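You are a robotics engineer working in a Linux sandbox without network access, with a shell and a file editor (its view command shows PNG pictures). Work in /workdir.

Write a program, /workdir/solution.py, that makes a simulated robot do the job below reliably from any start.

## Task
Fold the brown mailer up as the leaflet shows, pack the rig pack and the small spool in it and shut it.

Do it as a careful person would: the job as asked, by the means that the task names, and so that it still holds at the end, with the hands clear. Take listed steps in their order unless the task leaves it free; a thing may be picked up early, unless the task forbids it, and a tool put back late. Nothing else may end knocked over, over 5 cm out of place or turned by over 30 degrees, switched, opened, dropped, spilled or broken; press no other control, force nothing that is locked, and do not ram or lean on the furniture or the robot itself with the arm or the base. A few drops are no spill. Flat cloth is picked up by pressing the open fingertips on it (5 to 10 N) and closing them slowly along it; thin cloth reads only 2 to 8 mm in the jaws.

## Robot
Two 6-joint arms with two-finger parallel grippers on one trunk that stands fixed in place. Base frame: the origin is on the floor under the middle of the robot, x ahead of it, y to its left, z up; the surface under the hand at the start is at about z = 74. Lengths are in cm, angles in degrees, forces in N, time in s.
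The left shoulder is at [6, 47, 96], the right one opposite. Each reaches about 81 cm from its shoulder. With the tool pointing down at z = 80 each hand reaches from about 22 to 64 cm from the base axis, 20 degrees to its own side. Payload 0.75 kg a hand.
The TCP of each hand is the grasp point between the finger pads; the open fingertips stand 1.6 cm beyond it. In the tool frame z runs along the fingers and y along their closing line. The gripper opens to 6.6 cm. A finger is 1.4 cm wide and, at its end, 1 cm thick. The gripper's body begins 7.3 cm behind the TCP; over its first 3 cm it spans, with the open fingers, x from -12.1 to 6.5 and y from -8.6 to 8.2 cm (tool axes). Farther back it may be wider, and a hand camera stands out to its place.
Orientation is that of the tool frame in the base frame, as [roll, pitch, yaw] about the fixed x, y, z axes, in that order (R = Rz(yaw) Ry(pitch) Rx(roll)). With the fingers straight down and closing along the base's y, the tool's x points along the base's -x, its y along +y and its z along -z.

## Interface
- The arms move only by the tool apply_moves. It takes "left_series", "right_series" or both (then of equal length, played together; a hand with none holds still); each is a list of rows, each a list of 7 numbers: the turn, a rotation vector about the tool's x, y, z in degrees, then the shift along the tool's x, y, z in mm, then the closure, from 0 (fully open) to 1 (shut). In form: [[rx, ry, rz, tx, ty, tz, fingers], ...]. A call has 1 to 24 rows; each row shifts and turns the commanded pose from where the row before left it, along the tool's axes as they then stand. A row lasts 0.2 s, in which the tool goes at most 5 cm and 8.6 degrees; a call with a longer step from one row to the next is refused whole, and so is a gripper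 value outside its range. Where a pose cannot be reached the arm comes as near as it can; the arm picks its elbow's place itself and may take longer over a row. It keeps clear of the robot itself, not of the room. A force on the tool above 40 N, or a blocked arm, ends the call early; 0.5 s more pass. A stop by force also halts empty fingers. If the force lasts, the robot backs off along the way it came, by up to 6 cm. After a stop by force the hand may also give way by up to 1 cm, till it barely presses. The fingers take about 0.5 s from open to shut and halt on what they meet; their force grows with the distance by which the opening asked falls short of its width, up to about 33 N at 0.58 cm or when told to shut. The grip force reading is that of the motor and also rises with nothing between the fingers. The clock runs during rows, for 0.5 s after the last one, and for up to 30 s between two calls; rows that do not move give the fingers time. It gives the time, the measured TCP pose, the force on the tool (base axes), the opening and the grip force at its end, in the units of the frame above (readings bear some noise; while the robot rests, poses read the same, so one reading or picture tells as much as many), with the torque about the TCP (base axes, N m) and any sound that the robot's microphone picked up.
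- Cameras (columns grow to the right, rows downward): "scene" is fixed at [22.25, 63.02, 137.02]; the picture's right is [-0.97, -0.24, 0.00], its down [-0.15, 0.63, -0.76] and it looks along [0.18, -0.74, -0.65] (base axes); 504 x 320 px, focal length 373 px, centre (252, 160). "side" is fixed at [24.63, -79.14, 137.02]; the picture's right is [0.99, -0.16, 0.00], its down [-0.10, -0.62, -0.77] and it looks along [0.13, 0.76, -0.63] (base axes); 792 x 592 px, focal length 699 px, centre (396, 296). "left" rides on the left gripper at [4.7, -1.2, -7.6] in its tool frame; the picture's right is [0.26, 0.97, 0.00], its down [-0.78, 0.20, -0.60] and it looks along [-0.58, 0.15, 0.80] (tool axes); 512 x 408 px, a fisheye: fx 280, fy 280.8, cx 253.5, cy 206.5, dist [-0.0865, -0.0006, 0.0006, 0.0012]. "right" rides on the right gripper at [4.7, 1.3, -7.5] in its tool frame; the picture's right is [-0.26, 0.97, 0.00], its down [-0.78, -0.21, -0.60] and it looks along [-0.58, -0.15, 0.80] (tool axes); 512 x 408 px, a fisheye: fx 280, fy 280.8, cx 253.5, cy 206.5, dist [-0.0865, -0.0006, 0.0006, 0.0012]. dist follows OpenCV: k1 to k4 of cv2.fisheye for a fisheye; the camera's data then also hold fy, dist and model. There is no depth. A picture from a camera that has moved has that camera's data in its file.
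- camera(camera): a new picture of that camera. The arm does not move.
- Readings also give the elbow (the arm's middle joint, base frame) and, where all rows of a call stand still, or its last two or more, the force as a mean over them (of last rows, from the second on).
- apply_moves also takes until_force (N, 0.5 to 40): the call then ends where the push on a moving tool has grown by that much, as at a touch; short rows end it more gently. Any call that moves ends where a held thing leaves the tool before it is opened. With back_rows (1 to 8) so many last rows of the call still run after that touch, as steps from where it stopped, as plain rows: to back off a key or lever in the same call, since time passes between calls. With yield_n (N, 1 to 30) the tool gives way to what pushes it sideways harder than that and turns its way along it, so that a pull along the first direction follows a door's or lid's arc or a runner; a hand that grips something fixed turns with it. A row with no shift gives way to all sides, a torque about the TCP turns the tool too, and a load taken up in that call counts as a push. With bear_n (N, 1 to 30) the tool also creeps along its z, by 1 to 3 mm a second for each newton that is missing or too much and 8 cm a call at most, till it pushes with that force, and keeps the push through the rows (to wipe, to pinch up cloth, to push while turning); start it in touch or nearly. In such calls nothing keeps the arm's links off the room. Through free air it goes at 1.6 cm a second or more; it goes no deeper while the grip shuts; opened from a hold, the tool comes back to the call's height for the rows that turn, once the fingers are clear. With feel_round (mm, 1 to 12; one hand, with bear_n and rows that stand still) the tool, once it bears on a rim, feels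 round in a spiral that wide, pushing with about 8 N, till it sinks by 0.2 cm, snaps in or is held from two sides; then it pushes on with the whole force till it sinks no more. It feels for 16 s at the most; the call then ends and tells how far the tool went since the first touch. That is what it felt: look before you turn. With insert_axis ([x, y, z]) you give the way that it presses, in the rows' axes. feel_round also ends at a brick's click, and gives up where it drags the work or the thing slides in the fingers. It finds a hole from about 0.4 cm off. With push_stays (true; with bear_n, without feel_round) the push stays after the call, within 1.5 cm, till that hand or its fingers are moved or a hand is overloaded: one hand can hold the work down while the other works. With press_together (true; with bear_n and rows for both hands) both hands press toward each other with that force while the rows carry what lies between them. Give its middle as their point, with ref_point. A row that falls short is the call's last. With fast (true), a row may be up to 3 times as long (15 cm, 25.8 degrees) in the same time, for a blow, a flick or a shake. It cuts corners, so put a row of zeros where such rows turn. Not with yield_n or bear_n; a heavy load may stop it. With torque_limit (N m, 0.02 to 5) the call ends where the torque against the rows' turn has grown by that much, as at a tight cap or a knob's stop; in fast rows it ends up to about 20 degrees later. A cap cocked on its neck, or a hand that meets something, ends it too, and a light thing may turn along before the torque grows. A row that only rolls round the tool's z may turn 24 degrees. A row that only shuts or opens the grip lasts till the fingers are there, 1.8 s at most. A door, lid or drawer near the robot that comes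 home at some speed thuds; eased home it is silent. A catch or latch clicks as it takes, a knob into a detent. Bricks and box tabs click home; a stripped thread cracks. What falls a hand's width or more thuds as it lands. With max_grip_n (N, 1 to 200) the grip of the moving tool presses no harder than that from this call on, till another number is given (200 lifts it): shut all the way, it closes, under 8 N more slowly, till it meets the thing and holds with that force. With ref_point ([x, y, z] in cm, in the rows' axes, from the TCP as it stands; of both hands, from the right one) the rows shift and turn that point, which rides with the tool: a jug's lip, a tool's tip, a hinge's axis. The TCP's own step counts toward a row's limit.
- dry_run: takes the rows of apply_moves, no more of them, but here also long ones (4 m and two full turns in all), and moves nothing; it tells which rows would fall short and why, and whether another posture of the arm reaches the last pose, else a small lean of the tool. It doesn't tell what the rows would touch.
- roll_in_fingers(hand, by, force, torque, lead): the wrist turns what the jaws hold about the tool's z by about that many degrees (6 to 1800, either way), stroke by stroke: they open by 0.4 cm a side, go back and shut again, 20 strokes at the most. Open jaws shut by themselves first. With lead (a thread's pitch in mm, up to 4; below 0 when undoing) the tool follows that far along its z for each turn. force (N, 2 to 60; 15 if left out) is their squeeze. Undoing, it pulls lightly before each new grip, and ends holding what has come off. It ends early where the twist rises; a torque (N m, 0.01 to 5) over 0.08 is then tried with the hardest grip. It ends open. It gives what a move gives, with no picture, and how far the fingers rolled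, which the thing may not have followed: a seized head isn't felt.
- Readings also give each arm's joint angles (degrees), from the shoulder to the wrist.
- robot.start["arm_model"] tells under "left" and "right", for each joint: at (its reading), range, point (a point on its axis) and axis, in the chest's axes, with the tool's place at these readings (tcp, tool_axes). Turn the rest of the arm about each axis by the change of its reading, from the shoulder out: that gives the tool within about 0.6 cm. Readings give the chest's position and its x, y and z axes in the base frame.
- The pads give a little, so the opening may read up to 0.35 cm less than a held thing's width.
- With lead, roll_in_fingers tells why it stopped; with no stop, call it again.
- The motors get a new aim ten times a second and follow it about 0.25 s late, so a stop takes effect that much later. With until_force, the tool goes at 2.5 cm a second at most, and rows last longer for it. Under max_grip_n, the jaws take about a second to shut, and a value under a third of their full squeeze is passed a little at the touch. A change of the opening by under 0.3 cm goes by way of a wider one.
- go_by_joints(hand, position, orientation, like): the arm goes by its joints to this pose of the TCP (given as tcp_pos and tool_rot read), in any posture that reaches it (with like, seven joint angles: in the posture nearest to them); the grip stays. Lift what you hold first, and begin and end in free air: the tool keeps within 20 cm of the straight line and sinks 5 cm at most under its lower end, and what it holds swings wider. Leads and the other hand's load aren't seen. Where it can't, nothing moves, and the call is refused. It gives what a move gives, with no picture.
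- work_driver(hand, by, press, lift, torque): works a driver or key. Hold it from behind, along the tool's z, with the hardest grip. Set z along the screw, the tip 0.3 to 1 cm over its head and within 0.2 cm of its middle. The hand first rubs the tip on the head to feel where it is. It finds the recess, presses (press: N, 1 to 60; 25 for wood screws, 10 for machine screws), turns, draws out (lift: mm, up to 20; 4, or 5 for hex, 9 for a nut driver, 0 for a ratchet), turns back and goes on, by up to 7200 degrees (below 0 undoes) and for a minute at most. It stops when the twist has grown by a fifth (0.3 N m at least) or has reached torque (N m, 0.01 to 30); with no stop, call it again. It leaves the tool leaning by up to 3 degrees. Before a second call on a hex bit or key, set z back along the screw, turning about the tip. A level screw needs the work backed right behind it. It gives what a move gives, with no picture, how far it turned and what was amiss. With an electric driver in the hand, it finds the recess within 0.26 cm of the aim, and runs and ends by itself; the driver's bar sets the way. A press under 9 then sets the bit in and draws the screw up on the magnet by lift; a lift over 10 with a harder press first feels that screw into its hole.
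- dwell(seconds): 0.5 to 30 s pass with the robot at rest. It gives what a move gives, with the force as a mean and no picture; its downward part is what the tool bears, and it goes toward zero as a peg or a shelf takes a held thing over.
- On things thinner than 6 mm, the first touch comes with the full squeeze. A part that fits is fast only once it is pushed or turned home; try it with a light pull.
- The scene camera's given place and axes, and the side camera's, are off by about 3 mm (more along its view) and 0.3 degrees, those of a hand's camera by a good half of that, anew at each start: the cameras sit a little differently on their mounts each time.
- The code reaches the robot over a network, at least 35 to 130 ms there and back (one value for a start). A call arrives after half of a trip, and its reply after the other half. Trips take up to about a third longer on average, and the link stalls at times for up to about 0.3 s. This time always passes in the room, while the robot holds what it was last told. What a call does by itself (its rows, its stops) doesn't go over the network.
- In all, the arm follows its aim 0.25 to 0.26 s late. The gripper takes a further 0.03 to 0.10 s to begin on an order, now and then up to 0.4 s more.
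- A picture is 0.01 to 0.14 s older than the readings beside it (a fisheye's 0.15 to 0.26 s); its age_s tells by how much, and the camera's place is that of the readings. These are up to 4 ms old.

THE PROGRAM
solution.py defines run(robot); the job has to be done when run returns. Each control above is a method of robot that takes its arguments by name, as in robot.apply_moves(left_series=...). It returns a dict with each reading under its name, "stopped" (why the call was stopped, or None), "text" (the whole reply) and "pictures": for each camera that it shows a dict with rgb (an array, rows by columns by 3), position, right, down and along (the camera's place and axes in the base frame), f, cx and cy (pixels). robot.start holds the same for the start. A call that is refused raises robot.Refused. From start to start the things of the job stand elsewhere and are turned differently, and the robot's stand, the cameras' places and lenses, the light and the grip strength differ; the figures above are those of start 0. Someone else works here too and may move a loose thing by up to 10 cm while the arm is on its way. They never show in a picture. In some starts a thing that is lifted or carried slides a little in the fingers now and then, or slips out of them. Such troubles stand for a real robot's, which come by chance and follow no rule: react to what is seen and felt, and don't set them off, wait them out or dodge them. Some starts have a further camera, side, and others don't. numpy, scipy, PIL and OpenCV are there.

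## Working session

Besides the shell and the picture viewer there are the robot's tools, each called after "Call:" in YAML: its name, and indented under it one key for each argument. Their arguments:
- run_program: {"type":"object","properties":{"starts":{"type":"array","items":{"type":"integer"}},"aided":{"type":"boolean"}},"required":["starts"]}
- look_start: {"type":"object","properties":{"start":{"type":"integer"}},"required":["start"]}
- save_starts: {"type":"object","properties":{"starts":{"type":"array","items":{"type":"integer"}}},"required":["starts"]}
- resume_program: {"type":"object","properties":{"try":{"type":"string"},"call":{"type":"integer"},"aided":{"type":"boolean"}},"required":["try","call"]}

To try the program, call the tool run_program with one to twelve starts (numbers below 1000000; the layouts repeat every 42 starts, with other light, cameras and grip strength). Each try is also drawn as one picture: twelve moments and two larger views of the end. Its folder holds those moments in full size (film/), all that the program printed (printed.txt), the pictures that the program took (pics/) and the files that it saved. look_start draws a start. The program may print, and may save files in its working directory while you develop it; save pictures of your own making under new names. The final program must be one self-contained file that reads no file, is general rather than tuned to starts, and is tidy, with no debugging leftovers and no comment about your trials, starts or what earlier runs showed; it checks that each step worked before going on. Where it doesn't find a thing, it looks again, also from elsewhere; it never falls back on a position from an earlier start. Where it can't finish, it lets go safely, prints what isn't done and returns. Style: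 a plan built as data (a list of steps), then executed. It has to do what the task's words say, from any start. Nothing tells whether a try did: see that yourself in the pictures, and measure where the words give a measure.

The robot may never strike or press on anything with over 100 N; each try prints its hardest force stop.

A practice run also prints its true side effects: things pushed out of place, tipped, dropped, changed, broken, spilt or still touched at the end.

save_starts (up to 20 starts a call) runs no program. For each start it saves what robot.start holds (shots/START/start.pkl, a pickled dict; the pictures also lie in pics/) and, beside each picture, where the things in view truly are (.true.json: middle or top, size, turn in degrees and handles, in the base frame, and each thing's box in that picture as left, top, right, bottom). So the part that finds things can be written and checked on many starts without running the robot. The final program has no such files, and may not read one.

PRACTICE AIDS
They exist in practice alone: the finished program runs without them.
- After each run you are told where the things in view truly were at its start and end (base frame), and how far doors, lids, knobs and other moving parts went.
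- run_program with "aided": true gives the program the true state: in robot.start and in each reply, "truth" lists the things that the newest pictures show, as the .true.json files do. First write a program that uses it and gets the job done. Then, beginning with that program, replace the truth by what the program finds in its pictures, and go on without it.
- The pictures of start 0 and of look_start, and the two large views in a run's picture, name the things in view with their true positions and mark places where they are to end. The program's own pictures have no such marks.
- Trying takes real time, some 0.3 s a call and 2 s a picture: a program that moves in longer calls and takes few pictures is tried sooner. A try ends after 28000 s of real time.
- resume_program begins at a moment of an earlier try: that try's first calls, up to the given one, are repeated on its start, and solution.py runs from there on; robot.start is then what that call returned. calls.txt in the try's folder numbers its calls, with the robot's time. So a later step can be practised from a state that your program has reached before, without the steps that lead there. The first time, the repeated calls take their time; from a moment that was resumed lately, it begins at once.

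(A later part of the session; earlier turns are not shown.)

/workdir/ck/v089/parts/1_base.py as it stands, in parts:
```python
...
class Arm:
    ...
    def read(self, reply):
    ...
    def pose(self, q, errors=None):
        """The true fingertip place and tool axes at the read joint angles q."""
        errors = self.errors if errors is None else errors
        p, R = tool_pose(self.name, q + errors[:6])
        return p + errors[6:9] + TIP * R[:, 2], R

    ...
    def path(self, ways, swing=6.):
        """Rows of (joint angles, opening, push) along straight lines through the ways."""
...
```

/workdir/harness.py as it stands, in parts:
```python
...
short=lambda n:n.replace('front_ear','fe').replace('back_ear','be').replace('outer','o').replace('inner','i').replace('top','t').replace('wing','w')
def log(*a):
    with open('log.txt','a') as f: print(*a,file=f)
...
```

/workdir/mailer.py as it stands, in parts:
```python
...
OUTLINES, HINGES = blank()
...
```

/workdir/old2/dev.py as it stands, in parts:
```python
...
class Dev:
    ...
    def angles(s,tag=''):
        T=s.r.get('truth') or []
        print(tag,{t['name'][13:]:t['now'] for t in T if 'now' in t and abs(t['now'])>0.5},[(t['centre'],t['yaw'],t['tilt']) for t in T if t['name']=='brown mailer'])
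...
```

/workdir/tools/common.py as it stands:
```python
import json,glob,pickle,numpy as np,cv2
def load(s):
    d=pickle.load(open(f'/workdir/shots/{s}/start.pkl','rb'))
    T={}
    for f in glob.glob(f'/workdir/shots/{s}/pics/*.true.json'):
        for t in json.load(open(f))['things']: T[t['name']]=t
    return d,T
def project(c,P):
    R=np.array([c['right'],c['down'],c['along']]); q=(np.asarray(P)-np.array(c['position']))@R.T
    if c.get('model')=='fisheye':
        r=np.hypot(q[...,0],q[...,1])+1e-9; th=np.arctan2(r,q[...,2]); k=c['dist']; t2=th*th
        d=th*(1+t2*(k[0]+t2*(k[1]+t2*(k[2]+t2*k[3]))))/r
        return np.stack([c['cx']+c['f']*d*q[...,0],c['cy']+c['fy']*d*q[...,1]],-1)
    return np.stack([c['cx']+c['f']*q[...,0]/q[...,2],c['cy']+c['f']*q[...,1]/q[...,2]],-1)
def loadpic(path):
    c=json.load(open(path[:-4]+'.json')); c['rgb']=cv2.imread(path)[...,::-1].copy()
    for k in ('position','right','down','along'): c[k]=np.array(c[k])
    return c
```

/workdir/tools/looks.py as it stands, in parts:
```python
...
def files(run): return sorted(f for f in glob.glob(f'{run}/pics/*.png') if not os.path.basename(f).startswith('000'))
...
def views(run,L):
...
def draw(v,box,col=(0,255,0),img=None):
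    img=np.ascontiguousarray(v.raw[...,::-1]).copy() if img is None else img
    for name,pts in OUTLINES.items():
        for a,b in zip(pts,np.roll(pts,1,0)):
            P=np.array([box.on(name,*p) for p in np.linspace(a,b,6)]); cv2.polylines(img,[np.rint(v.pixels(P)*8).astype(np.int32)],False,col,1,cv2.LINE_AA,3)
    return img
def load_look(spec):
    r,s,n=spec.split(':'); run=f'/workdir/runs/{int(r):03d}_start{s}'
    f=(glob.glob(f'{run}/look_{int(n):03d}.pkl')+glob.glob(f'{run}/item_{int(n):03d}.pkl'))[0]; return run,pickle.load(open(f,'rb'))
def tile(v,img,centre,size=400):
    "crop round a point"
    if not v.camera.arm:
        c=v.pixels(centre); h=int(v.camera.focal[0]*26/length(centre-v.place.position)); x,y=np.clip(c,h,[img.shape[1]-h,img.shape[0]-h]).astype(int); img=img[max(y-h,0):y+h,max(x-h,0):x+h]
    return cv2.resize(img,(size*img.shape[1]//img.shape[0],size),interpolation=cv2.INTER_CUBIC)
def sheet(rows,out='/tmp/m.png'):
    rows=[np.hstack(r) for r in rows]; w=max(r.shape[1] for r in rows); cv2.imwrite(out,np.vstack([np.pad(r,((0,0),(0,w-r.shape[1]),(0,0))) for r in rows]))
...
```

```bash
cd /workdir && for s in 66 73; do echo "== $s"; sed -n '2,5p' runs/090_start$s/log.txt | cut -c1-120;  sed -n '/^crease_front/,$p' runs/090_start$s/log.txt | cut -c1-120 | tr '\n' '|' | sed 's/  */ /g' | cut -c1-2600; echo; done
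```

```text
== 66
    blank off [0.4 0.1 0. ]
    scene 1 [ 0.   0.2  0.1  0.  -0.   0.1] rms [0.0, 0.0, 0.0, 0.08, 0.0, 0.02]
    right 7 [-0.6 -0.4 -0.1  3.1 -2.7 -1.3 -0.4 -0.5 -0.1  0.2  0.2 -0. ] rms [0.05, 0.06, 0.03, 0.13, 0.05, 0.08]
    left 7 [-0.2 -0.5 -0.3  2.4  2.1  3.8  1.   0.8 -0.2 -0.3  0.2  0. ] rms [0.11, 0.03, 0.06, 0.17, 0.2, 0.11]
crease_front c100| 17.5,35,180 | 14,180,0 | @116 39.7,18.0,-79 front=86 feL=-10 feR=-10 |carry c121| 180,2.2,-1 0.3 table| @130 36.0,18.6,-83 beL=43 |raise_back c132| 144,2.2,1 0.2 table| @145 36.2,15.4,-95 back=74 beL=-1 |hold_back c147| 36,7.42,1 | @156 back=90 |recline c159| 270,180 | @169 36.7,15.5,-97 lid=-54 wR=42 |fold_ear back_earL c172| 35,40,330 | @175 front=83 | @182 beL=89 |fold_ear front_earL c185| 15,38,180 | @194 37.4,14.8,-95 front=78 lid=-51 feL=83 |right_front c197| 60 | @207 front=86 |close_left c210| -1.1,180,8 | @212 feL=80 | @229 lid=-38 feL=83 oL=52 tL=38 iL=70 wR=37 TILT1 <beL-10>|close_left c232| -0.4,180,14 | @234 TILT1 <tL-6 beL-10 iL+5>| @251 lid=-34 wR=33 TILT1 <beL-9 wR+8>|recline c254| 270,180 | @256 front=83 oL=49 iL=74 TILT1 <beL-9 wR+7>| @263 lid=-57 tL=34 wR=42 TILT1 <beL-10>|right_front c266| 150 | @268 beL=80 tL=38 iL=71 TILT1 <tL-5 iL+6>| @275 37.8,14.7,-97 front=86 TILT1 <tL-6 iL+7>|close_left c278| -0.4,180,8 | @280 beL=89 TILT1 <tL-10 beL-10 iL+10>| @297 lid=-47 oL=52 TILT1 <beL-9>|FAILED closing the left side|end call 300 t=454 real=1180/1095|

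== 73
    blank off [ 0.   0.1 -0. ]
    scene 1 [-0.   0.2 -0.  -0.   0.   0.1] rms [0.01, 0.01, 0.03, 0.1, 0.01, 0.01]
    right 7 [ 0.1  0.2 -0.3 -0.5 -1.9  0.4 -0.6 -0.1  0.1  0.1 -0.  -0.1] rms [0.05, 0.05, 0.06, 0.16, 0.1, 0.06]
    left 7 [-0.1 -0.1  0.   0.1  0.7 -1.4  0.2  0.2  0.   0.   0.2 -0.1] rms [0.02, 0.12, 0.05, 0.19, 0.12, 0.18]
crease_front c100| 11.5,35,180 | 14,180,0 0.2 stand| @116 front=88 feL=-14 feR=-14 |carry c121| 180,2.2,-1 0.3 table| @130 35.9,18.5,-83 |raise_back c132| 144,2.2,1 0.2 table| @145 36.2,15.6,-96 back=74 beL=-0 |hold_back c147| 36,7.42,1 | @156 back=90 |recline c159| 270,180 | @169 lid=-54 wR=38 |fold_ear back_earL c172| 35,40,330 | @175 feL=-16 | @182 beL=92 feL=-13 |fold_ear front_earL c185| 15,38,180 | @194 37.2,14.7,-95 front=78 lid=-50 feL=55 |fold_ear front_earL c197| 15,38,180 | @199 front=86 | @206 front=78 feL=84 |right_front c209| 60 | @219 front=88 |close_left c222| -1.1,180,8 | @224 feL=87 | @241 36.7,15.0,-96 lid=-39 beL=89 feL=84 oL=52 tL=37 iL=70 wR=34 TILT2 <tL-6 iL+6 wR-10 lid-11>|close_left c244| -1.1,180,8 | @246 TILT2 <tL-11 iL+10 wR-13>| @263 lid=-35 feL=88 oL=84 tL=46 iL=81 wR=31 TILT2 <feL-10 tL+8 beL-8 iL+22 wR-8>|latch_again L c266| -1,0,0 | @271 34.6,13.2,-110 back=71 feL=84 oL=51 tL=37 iL=71 wR=24 <feL-57 beL-8 iL+31 wR-36>| -1,0,0 | @275 <feL-58 tL-7 iL+29 wR-37>| stop 279 row 1 (left hand): left the tool| STUCK | @282 32.3,8.1,-113 front=79 back=68 lid=-37 beL=85 feL=71 oL=19 tL=27 iL=54 <oL+67 tL+9 iL+90 wR-27>|hold_back c284| 30,6.93,1 | @289 tuck=-3 <LOST>| STUCK the mailer is not where it should be| @293 <oL+65 tL+21 iL+90>|hold_back c296| 30,6.93,1 | @298 <tR-5 oL+60 tL+39 iL+81>| @305 back=90 <tR-6 tL+14 iL+83>|fold_ear front_earL c308| 15,38,90 | @312 tuck=0 tL=33 iL=66 <oR+8 tR-6 feL+12 tL-16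 beL+5 iL+81>| @319 beL=91 feL=84 oL=7 tL=19 iL=57 wL=4 <oR+9 tR-9 tL-63 iL+59>|right_front c322| 0 | @324 front=74 oL=15 tL=-44 iL=116 wL=1 <oR+6 tR-11>| @331 front=88 iL=57 <oR+6 tR-11 iL+59>|close_left c334| -0.4,180,14 | @337 tL=23 <tR-9 tL-64 iL+57>| stop 344 row 23 (left hand): 40 N | STUCK | @348 32.2,8.1,-116 oL=26 tL=32 iL=72 <iR+5 tR-8 oL+5 tL-61 iL+55 wL-13 wR-8>|FAILED closing the left side|end call 351 t=731 real=1806/1419|
```

```bash
cd /workdir && cat > tools/tab.py <<'E'
"for each run: the true state at the looks within a step"
import sys,glob,pickle; sys.path[:0]=['/workdir']
from harness import *
step,keys=sys.argv[1],sys.argv[2].split(',')
long={short(k):k for k in HINGES}
for run in sys.argv[3:]:
    out=[]; lines=open(run+'/log.txt').read().split('\n')
    ks=[lines[i+1].strip() for i,l in enumerate(lines) if l.startswith(step)]
    for f in sorted(glob.glob(run+'/look_*.pkl')):
        L=pickle.load(open(f,'rb'))
        if L['step'].startswith(step) and L['true']:
            p,A=L['true']; out.append(('%.1f,%.1f,%.0f '%tuple(p) if not out else '')+' '.join('%.0f'%A[long[k]] for k in keys))
    print(run[6:8]+':'+run[14:],ks[:1],' > '.join(out[:4]))
E
python tools/tab.py close_left front,back,lid,feL,beL,oL,tL runs/08[469]_* runs/090_* 2>&1 | cut -c1-170
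```

```text
84:42 ['-1.1,180,8'] 37.6,14.7,-92 90 91 -80 82 91 0 0 > 87 91 -80 89 90 90 80
84:44 ['-1.1,180,8'] 36.0,15.4,-94 88 90 -82 83 86 0 0 > 86 89 -83 89 89 90 79
84:49 ['-1.1,180,8'] 36.5,15.7,-95 88 90 -48 89 84 0 0 > 87 89 -47 89 89 90 84
84:53 ['-1.1,180,8'] 36.5,15.3,-92 89 90 -76 80 90 0 0 > 87 90 -76 89 89 90 80
86:45 [] 
86:51 ['-1.1,180,8'] 36.5,15.4,-93 89 90 -80 91 89 0 0 > 87 90 -80 89 89 90 80
86:52 [] 
86:57 ['-0.4,180,8'] 38.6,15.0,-93 88 90 -47 88 94 0 0 > 87 91 -45 89 90 90 81
89:59 ['-1.1,180,8'] 36.7,15.7,-93 90 90 -46 88 90 0 0 > 87 90 -43 89 89 90 84
89:61 ['-1.1,180,8 0.1 things'] 35.9,15.4,-94 88 90 -80 90 79 0 0 > 87 90 -80 89 89 90 80
89:62 ['-1.1,180,8 0.1 things'] 36.0,15.5,-96 89 89 -50 85 86 0 0 > 87 89 -47 89 89 90 79
89:63 ['-1.1,180,8'] 36.8,15.4,-92 89 90 -78 88 93 0 0 > 87 88 -78 89 89 90 82
89:64 ['-1.1,180,8'] 36.6,15.3,-92 89 90 -79 90 91 0 0 > 89 90 -79 89 89 90 82
89:65 ['-1.1,180,8'] 36.5,15.0,-99 90 90 -52 80 94 0 0 > 87 89 -43 89 89 90 80
90:66 ['-1.1,180,8'] 37.4,14.9,-96 86 91 -51 80 90 0 0 > 87 91 -38 83 89 52 38 > 84 91 -38 83 89 52 38 > 87 92 -34 83 89 52 38
90:67 [] 
90:68 ['-1.1,180,8'] 36.3,15.3,-93 88 90 -76 78 92 0 0 > 87 90 -77 89 89 90 81
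90:70 ['-1.1,180,8 0.1 things'] 35.5,15.4,-95 88 90 -78 81 91 0 0 > 86 90 -78 89 89 90 83
90:71 ['-0.4,180,8'] 36.0,15.4,-95 88 90 -46 81 84 0 0 > 87 91 -44 89 90 90 80
90:72 ['-1.1,180,8'] 35.6,15.5,-94 89 90 -78 78 93 0 0 > 87 89 -78 89 89 90 79
90:73 ['-1.1,180,8'] 37.0,15.0,-96 88 91 -50 87 93 0 0 > 87 92 -39 84 89 52 37 > 87 92 -39 84 89 52 37 > 87 92 -35 88 89 84 46
90:74 ['-1.1,180,8'] 36.3,15.2,-93 88 90 -53 89 87 0 0 > 87 89 -49 89 89 90 80
90:75 ['-0.4,180,8'] 35.8,17.4,-107 85 90 -50 90 84 1 1 > 87 89 -47 89 90 90 77
90:76 ['-1.1,180,8'] 37.1,14.9,-91 88 90 -81 76 90 0 0 > 87 91 -81 89 90 90 80
90:77 ['-0.4,180,8'] 36.6,15.0,-94 89 90 -51 87 95 0 0 > 87 89 -49 89 89 90 82
90:78 ['-1.1,180,8'] 35.7,15.9,-98 91 90 -80 77 92 0 0 > 87 89 -81 89 89 90 79
```

```bash
cd /workdir && sed -n 1,12p runs/090_start66/calls.txt | cut -c1-200 | tail -3; sed -n 210,232p runs/090_start66/calls.txt | cut -c1-100; OMP_NUM_THREADS=1 python tools/looks.py 90:66:212 90:66:229
```

```text
10 22.0 s apply_moves
11 22.1 s camera
12 28.0 s apply_moves
210 313.9 s camera
211 320.2 s apply_moves
212 320.4 s camera
213 320.5 s camera
214 320.6 s camera
215 320.8 s camera
216 322.5 s apply_moves
217 323.9 s apply_moves
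218 325.3 s apply_moves
219 330.8 s apply_moves
220 332.2 s apply_moves
221 333.6 s apply_moves
222 336.5 s apply_moves
223 338.9 s apply_moves
224 340.8 s apply_moves
225 343.2 s apply_moves
226 346.7 s apply_moves
227 350.2 s apply_moves
228 352.7 s apply_moves
229 352.8 s camera
230 352.9 s camera
231 353.1 s camera
232 353.2 s camera
```

View /tmp/m.png

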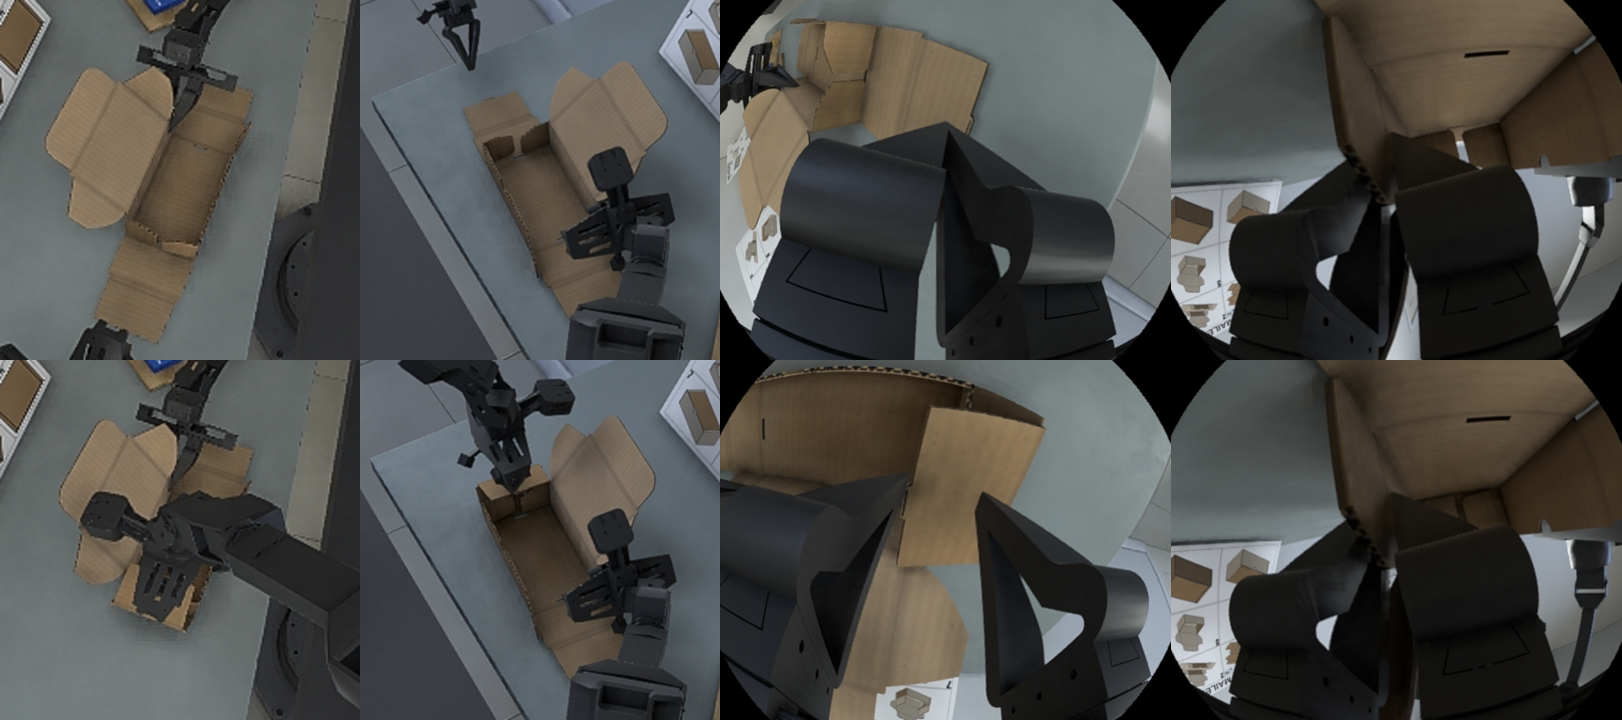

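```bash
cd /workdir
s=70; sed -n '2,5p' runs/090_start$s/log.txt | cut -c1-120;  sed -n '/^tip_up/,$p' runs/090_start$s/log.txt | cut -c1-130 | tr '\n' '|' | sed 's/  */ /g' | cut -c1-2200; echo; echo; sed -n '/^curl_tuck/,$p' runs/090_start68/log.txt | cut -c1-130 | tr '\n' '|' | sed 's/  */ /g' | cut -c1-1200; echo; python tools/tab.py close_right feR,beR,oR,tR,iR runs/089_* runs/090_* 2>&1 | cut -c1-140 | grep -v '\[\]'
```

```text
    blank off [0.4 0.2 0. ]
    scene 1 [-0.  -0.7  0.3 -0.2 -0.2 -0. ] rms [0.14, 0.14, 0.15, 0.09, 0.07, 0.01]
    right 7 [-0.5 -0.2 -0.2  0.8  0.8  0.9  0.4 -0.1 -0.2  0.1  0.  -0.1] rms [0.08, 0.05, 0.5, 0.45, 0.28, 0.17]
    left 7 [-0.2 -0.6  0.1  1.6 -2.  -3.3 -0.2  0.4 -0.1 -0.   0.1 -0.2] rms [0.03, 0.09, 0.04, 0.14, 0.14, 0.18]
tip_up c252| -1,180,7 | @256 34.5,16.1,-93 lid=-46 wR=26 |fold_ear back_earR c261| 35,25,210 | @264 32.1,13.2,-89 tip=10 TILT9 <tL-6>| @271 beR=88 TILT9 <tL-7>|fold_ear front_earR c274| 15,38,270 | @283 front=85 feR=88 TILT9 <beR-7>|close_right c286| -0.4,180,14 | @289 beR=80 TILT10 <feR-8>| stop 294 row 16 (right hand): 49 N | STUCK | @297 31.8,14.1,-93 beR=88 oR=65 tR=50 iR=-36 tip=0 TILT1 <oR-18 tR-13 iR+105>|tip_up c300| -1,180,7 | @307 35.8,-34.9,-55 oR=34 tL=91 tR=34 iR=-46 TILT69 <LOST>| STUCK the mailer is not where it should be| @310 TILT69 <LOST>| @317 iL=88 TILT69 <LOST>|tip_up c319| -1,180,7 | @321 TILT69 <LOST>| STUCK the mailer is not where it should be| @324 TILT69 <LOST>| @331 TILT69 <LOST>|tip_up c333| -1,180,7 | @335 TILT69 <LOST>| STUCK the mailer is not where it should be| @338 TILT69 <LOST>| @345 TILT69 <LOST>|tip_up c347| -1,180,7 | @349 TILT69 <LOST>| STUCK the mailer is not where it should be| @352 TILT69 <LOST>| @359 TILT69 <LOST>|FAILED closing the right side|end call 361 t=665 real=1840/1484|


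curl_tuck c348| @350 31.6,10.6,-98 lid=18 TILT1 | 12,90 | @360 lid=21 tuck=108 wR=104 |prop c362| 0,25,60,30 |tuck_in c367| stop 368 row 19 (left hand): left the tool| @376 lid=85 tuck=90 wR=108 <tuck+6>|press_lid c377| 90 | @379 <oR+8>| @384 lid=92 tuck=86 wR=125 <lid-8 wR-20>|press_lid c385| 90 | @387 <lid-9 wL-5 wR-19>| @392 <lid-9 wL-5 wR-20>|press_lid c393| 90 | @395 <lid-10 wL-5 wR-20>| @400 <lid-10 wL-6 wR-21>|press_lid c401| 90 | @403 <lid-10 wL-6 wR-18>| @408 <lid-9 wL-6 wR-18>|press_lid c409| 90 | @411 <lid-10 wL-6 wR-14>| @416 <lid-9 wL-6 wR-13>|press_lid c417| 90 | @419 <lid-10 wL-6 wR-13>| @424 31.2,11.3,-98 <lid-9 wL-6 wR-12>|FAILED folding the wings and the tuck flap in and shutting the lid|end call 425 t=686 real=1627/1514|

89:59 ['-0.4,180,14'] 31.6,13.2,-92 87 88 0 1 1 > 89 89 90 80 99
89:61 ['-0.4,180,14'] 32.1,12.6,-91 88 84 0 0 0 > 89 89 90 80 99
89:62 ['-0.4,180,14'] 31.8,13.2,-90 84 90 0 0 0 > 89 89 90 80 99
89:63 ['-0.4,180,8'] 32.0,13.0,-90 100 85 0 0 0 > 89 89 90 80 99
89:64 ['-0.4,180,14'] 31.9,13.1,-90 81 95 0 0 0 > 89 89 90 81 98
89:65 ['-0.4,180,14'] 31.7,13.2,-91 83 79 0 0 0 > 89 89 90 80 99
90:68 ['-0.4,180,14'] 31.6,13.1,-91 81 80 0 0 0 > 89 89 90 79 100
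90:70 ['-0.4,180,14'] 32.0,13.1,-90 88 80 0 0 0 > 87 88 65 50 -36
90:71 ['-0.4,180,14'] 31.8,13.2,-91 81 80 0 1 1 > 89 90 90 79 100
90:72 ['-0.4,180,8'] 31.5,13.3,-91 90 79 0 0 0 > 89 89 90 79 100
90:74 ['-0.4,180,14'] 31.9,13.3,-90 74 82 0 0 0 > 89 89 90 79 100
90:75 ['-0.4,180,14'] 32.0,12.8,-91 82 86 1 7 1 > 89 89 90 85 94
90:76 ['-0.4,180,14'] 32.0,13.1,-91 85 92 0 0 0 > 89 90 90 80 100
90:77 ['-0.4,180,14 0.7 things'] 31.7,12.8,-91 85 85 0 0 0 > 89 89 90 79 100
90:78 ['-0.4,180,14'] 32.0,13.0,-90 86 82 0 1 1 > 89 89 90 80 99
```

```bash
cd /workdir && sed -n 286,298p runs/090_start70/calls.txt | tr '\n' ';'; OMP_NUM_THREADS=1 python - <<'E'
import sys; sys.path[:0]=['/workdir','/workdir/tools']
from looks import *
rows=[]
for spec in ('90:70:289','90:70:297'):
    run,L=load_look(spec); b=Box(*L['true']); V=views(run,L)
    rows.append([tile(v,np.ascontiguousarray(v.raw[...,::-1]),b.at(8,0,4),330) for v in V if v.name in('side','right')])
    a=L['arms']['right']; p,R=a.pose(a.q); print(spec,(p-b.origin)@b.R,a.q, Box(*L['states'][0]).pose, {k:round(v,1) for k,v in L['states'][0][1].items() if k in('tip','lift','rock','outerR','topR','innerR')})
sheet([rows[0]+rows[1]])
E
```

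```text
286 401.2 s camera;287 409.9 s apply_moves;288 410.9 s apply_moves;289 410.9 s camera;290 411.0 s camera;291 411.1 s camera;292 411.2 s camera;293 413.0 s apply_moves;294 416.8 s apply_moves;295 418.1 s apply_moves;296 420.7 s apply_moves;297 420.7 s camera;298 420.8 s camera;90:70:289 [24.1 -0.4  1.5] [ 42.2  20.9 124.7  84.2  29.1 -33.3] [ 32.   13.1 -90.7] {'outerR': 0.0, 'topR': 0.0, 'innerR': 0.0, 'lift': 0, 'tip': 10, 'rock': 0.0}
90:70:297 [14.4  0.5  9.5] [ 66.2  32.1  86.3 -14.1  46.8  77.2] [ 32.   13.1 -90.5] {'outerR': 0.0, 'topR': 0.0, 'innerR': 0.0, 'lift': 0.0, 'tip': 0.0, 'rock': 0.0}
```

View /tmp/m.png

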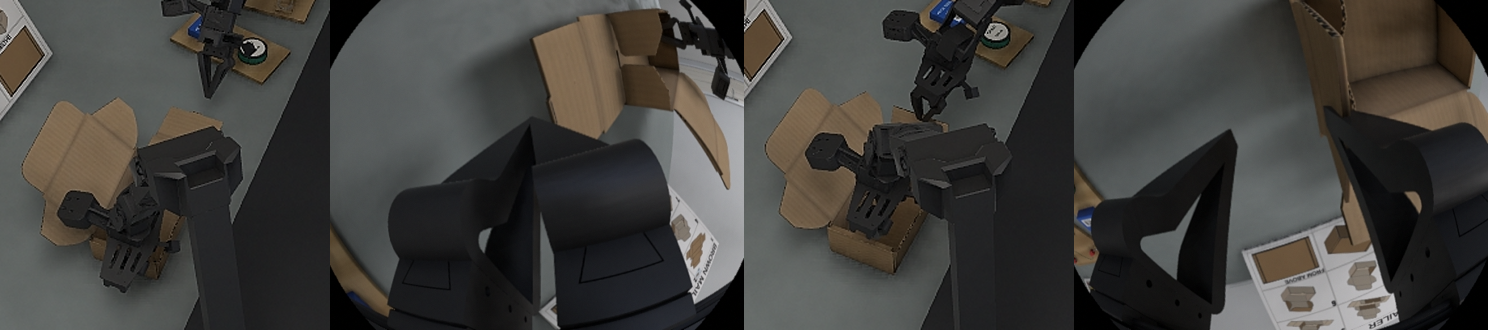

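```bash
cd /workdir && sed -n 299,308p runs/090_start70/calls.txt | tr '\n' ';'; OMP_NUM_THREADS=1 python - <<'E'
import sys; sys.path[:0]=['/workdir','/workdir/tools']
from looks import *
rows=[]
run,L=load_look('90:70:297'); b=Box(*L['true']); V=views(run,L); a=L['arms']['right']; print(a.width,a.gap,a.force, b.angles['outerR'])
rows+=[tile(v,draw(v,b),b.at(8,0,8),330) for v in V if v.name in('scene',)]
run,L=load_look('90:70:307'); b=Box(*L['true']); a=L['arms']['right']; print(a.width,a.gap,a.force,a.pose(a.q)[0],a.q)
for f in files(run)[L['nth']-3:L['nth']]: print(f)
V=views(run,L); rows+=[tile(v,np.ascontiguousarray(v.raw[...,::-1]),np.array([38,-36,95.]),330) for v in V if v.name in('side','scene')]
f=[f for f in files(run) if f.endswith('right.png')][-1]; rows.append(cv2.resize(cv2.imread(f),(414,330)))
sheet([rows])
E
sed -n 215,348p parts/1_base.py
```

```text
299 421.0 s camera;300 421.0 s camera;301 427.0 s apply_moves;302 427.8 s go_by_joints;303 428.8 s apply_moves;304 430.0 s apply_moves;305 430.8 s go_by_joints;306 431.8 s apply_moves;307 431.8 s camera;308 431.9 s camera;4.35 5.6 [-0.2  0.1  0.7] 65.1
5.55 5.6 [0.5 0.2 1. ] [ 40.8 -39.9 101.7] [12.2 -0.7 96.  -0.8 85.  10.8]
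/workdir/runs/090_start70/pics/329_scene.png
/workdir/runs/090_start70/pics/330_side.png
/workdir/runs/090_start70/pics/331_left.png
            vector = turn_of(R.T @ way.R)
            n = int(np.ceil(max(way.rows, length(way.p - p) / way.step, length(vector) / swing) - 1e-6))
            for part in np.arange(1, n + 1) / n:
                q = self.posture(p + (way.p - p) * part, R @ turn(vector * part), q)
                if q is None or (q < LOWEST + 1).any() or (q > HIGHEST - 1).any():
                    raise Stuck(f'the {self.name} arm does not reach')
                rows.append((q, way.gap, push + (way.push - push) * part))
            p, R, push = way.p, way.R, way.push
        return rows

    def commands(self, path):
        """Joint commands that make up for the soft joints' sag and friction and give the push."""
        at, way, out = self.q, self.last_way, []
        for q, _, push in path:
            moves = abs(q - at) > .08
            way, at = np.where(moves, np.sign(q - at), way), np.where(moves, q, at)
            axes, points, R = chain(self.name, q)
            torque = lambda place, force: (axes * np.cross(place - points, force)).sum(1) / 100
            masses = [(1, .79, points[1] + .69 * (points[2] - points[1])),
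                      (2, .74, points[2] + .62 * (points[3] - points[2])), (5, .75, points[3] + R @ [-.5, 0, 8.5])]
            weight = sum(torque(place, -9.81 * kg * EZ) * (np.arange(6) <= link) for link, kg, place in masses)
            sag = np.array([0, .15, .35, 0, 0, 0]) + weight * [0, .17, 0, .7, .5, 0]
            friction = np.array([.17, .55 + .08 * abs(weight[1]), .45, .22, .22, .22])
            lead = way * max(0, 1 - length(push) / 8)
            lag = sag - lead * friction + self.extra_lag[0] * (1 + lead) / 2 + self.extra_lag[1] * (1 - lead) / 2
            out.append((q - lag + torque(points[3] + HAND * R[:, 2], push) / STIFFNESS, way))
        return out

    def learn(self, before):
        """After a move through free air: note how far each joint stayed behind."""
        miss = self.q - self.want
        for j in np.flatnonzero(((self.want - before) * self.last_way > .4) & (abs(miss) < 2)):
            side = int(self.last_way[j] < 0)
            self.samples[side, j] += 1
            self.extra_lag[side, j] += miss[j] * max(.25, 1 / self.samples[side, j])


class Rig:
    """Turns paths into calls of the robot."""

    def __init__(self, robot):
        self.robot = robot
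        self.arms = {name: Arm(name, robot.start) for name in SHOULDER}
        self.clicks = 0

    def listen(self, reply):
        self.clicks += len(re.findall('heard.*click', reply['text']))
        return reply

    def take(self, reply):
        for arm in self.arms.values():
            arm.read(reply)
        return self.listen(reply)

    def picture(self, camera):
        return self.listen(self.robot.camera(camera=camera))['pictures'][camera]

    def wait(self, seconds):
        self.take(self.robot.dwell(seconds=seconds))

    def jump(self, arm, q):
        """Go by the joints; this also makes the commanded pose known again after a stop."""
        p, R = tool_pose(arm.name, q)
        angles = Rotation.from_matrix(R).as_euler('xyz', degrees=True)
        reply = self.take(self.robot.go_by_joints(hand=arm.name, position=p.tolist(), orientation=angles.tolist(),
                                                  like=np.insert(q, 2, 0).tolist()))
        arm.aim, arm.want, arm.last_way, arm.push, arm.adrift = (p, R), q, np.zeros(6), NOTHING, False
        if reply['stopped'] or abs(arm.q - q).max() > 12:
            self.give_up(reply['stopped'] or 'the arm took another posture')

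    def give_up(self, why):
        for arm in self.arms.values():
            arm.aim, arm.want, arm.push, arm.adrift = arm.read_pose, arm.q, NOTHING, True
        raise Stuck(why)

    def play(self, paths, squeeze=200, free=False, sliding=False):
        """Play the arms' paths together. With sliding, card may slip from between the fingers."""
        count = max(map(len, paths.values()))
        paths = {arm: path + path[-1:] * (count - len(path)) for arm, path in paths.items()}
        commands = {arm: arm.commands(path) for arm, path in paths.items()}
        rows, marks = self.rows(paths, commands)
        for first in range(0, len(marks), ROWS):
            series = {arm.name + '_series': rows[arm][first:first + ROWS] for arm in paths}
            limit = {'max_grip_n': squeeze} if any(arm.squeeze != squeeze for arm in paths) else {}
            reply = self.take(self.robot.apply_moves(**series, **limit))
            stopped = reply['stopped'] or ('out of reach' in reply['text'] and 'a row fell short')
            row = re.search(r'row (\d+)', reply['text']) if stopped else None
            i, aims = marks[min(first + (int(row[1]) if row else ROWS), len(marks)) - 1]
            slid = stopped and sliding and 'left the tool' in stopped
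            for arm, path in paths.items():
                arm.squeeze = squeeze
                if slid:
                    self.jump(arm, commands[arm][i][0])
                else:
                    arm.aim = aims[arm]
                (arm.want, arm.gap, arm.push), arm.last_way = path[i], commands[arm][i][1]
            if slid:
                eased = {arm: [(arm.want, arm.gap + .3, arm.push)] + path[i + 1:] for arm, path in paths.items()}
                return self.play(eased, squeeze, free, sliding)
            if stopped:
                self.give_up(stopped)
        for arm, path in paths.items() if free else ():
            arm.adrift |= length(arm.pose(arm.q)[0] - arm.pose(arm.want)[0]) > 1.3
            if count > 4 and not arm.adrift:
                arm.learn(path[-4][0])

    @staticmethod
    def rows(paths, commands):
        """The robot's rows, and for each the index in the paths and the commanded poses after it."""
        rows, marks, aims = {arm: [] for arm in paths}, [], {arm: arm.aim for arm in paths}
        for i in range(len(next(iter(paths.values())))):
            goals = {arm: tool_pose(arm.name, commands[arm][i][0]) for arm in paths}
            size = max(max(length(p - aims[arm][0]) / 4.9, length(turn_of(aims[arm][1].T @ R)) / 8.5)
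                       for arm, (p, R) in goals.items())
            for left in range(int(size) + 1, 0, -1):
                for arm, (p, R) in list(aims.items()):
                    vector, shift = turn_of(R.T @ goals[arm][1]) / left, (goals[arm][0] - p) / left
                    closure = np.clip(1 - paths[arm][i][1] / OPEN, 0, 1)
                    rows[arm].append(np.r_[vector, R.T @ shift * 10, closure].tolist())
                    aims[arm] = p + shift, R @ turn(vector)
                marks.append((i, dict(aims)))
        return rows, marks

    def go(self, arm, *ways, **how):
        self.play({arm: arm.path(ways)}, **how)

    def bear(self, arm, force):
        """Add what the joints' friction took from a downward push. Gives the push that is now asked."""
        missing = min(force - arm.force[2], 11)
        if missing > 1:
            self.go(arm, Way(push=arm.push - missing * EZ, rows=2))
        return -arm.push[2]
```

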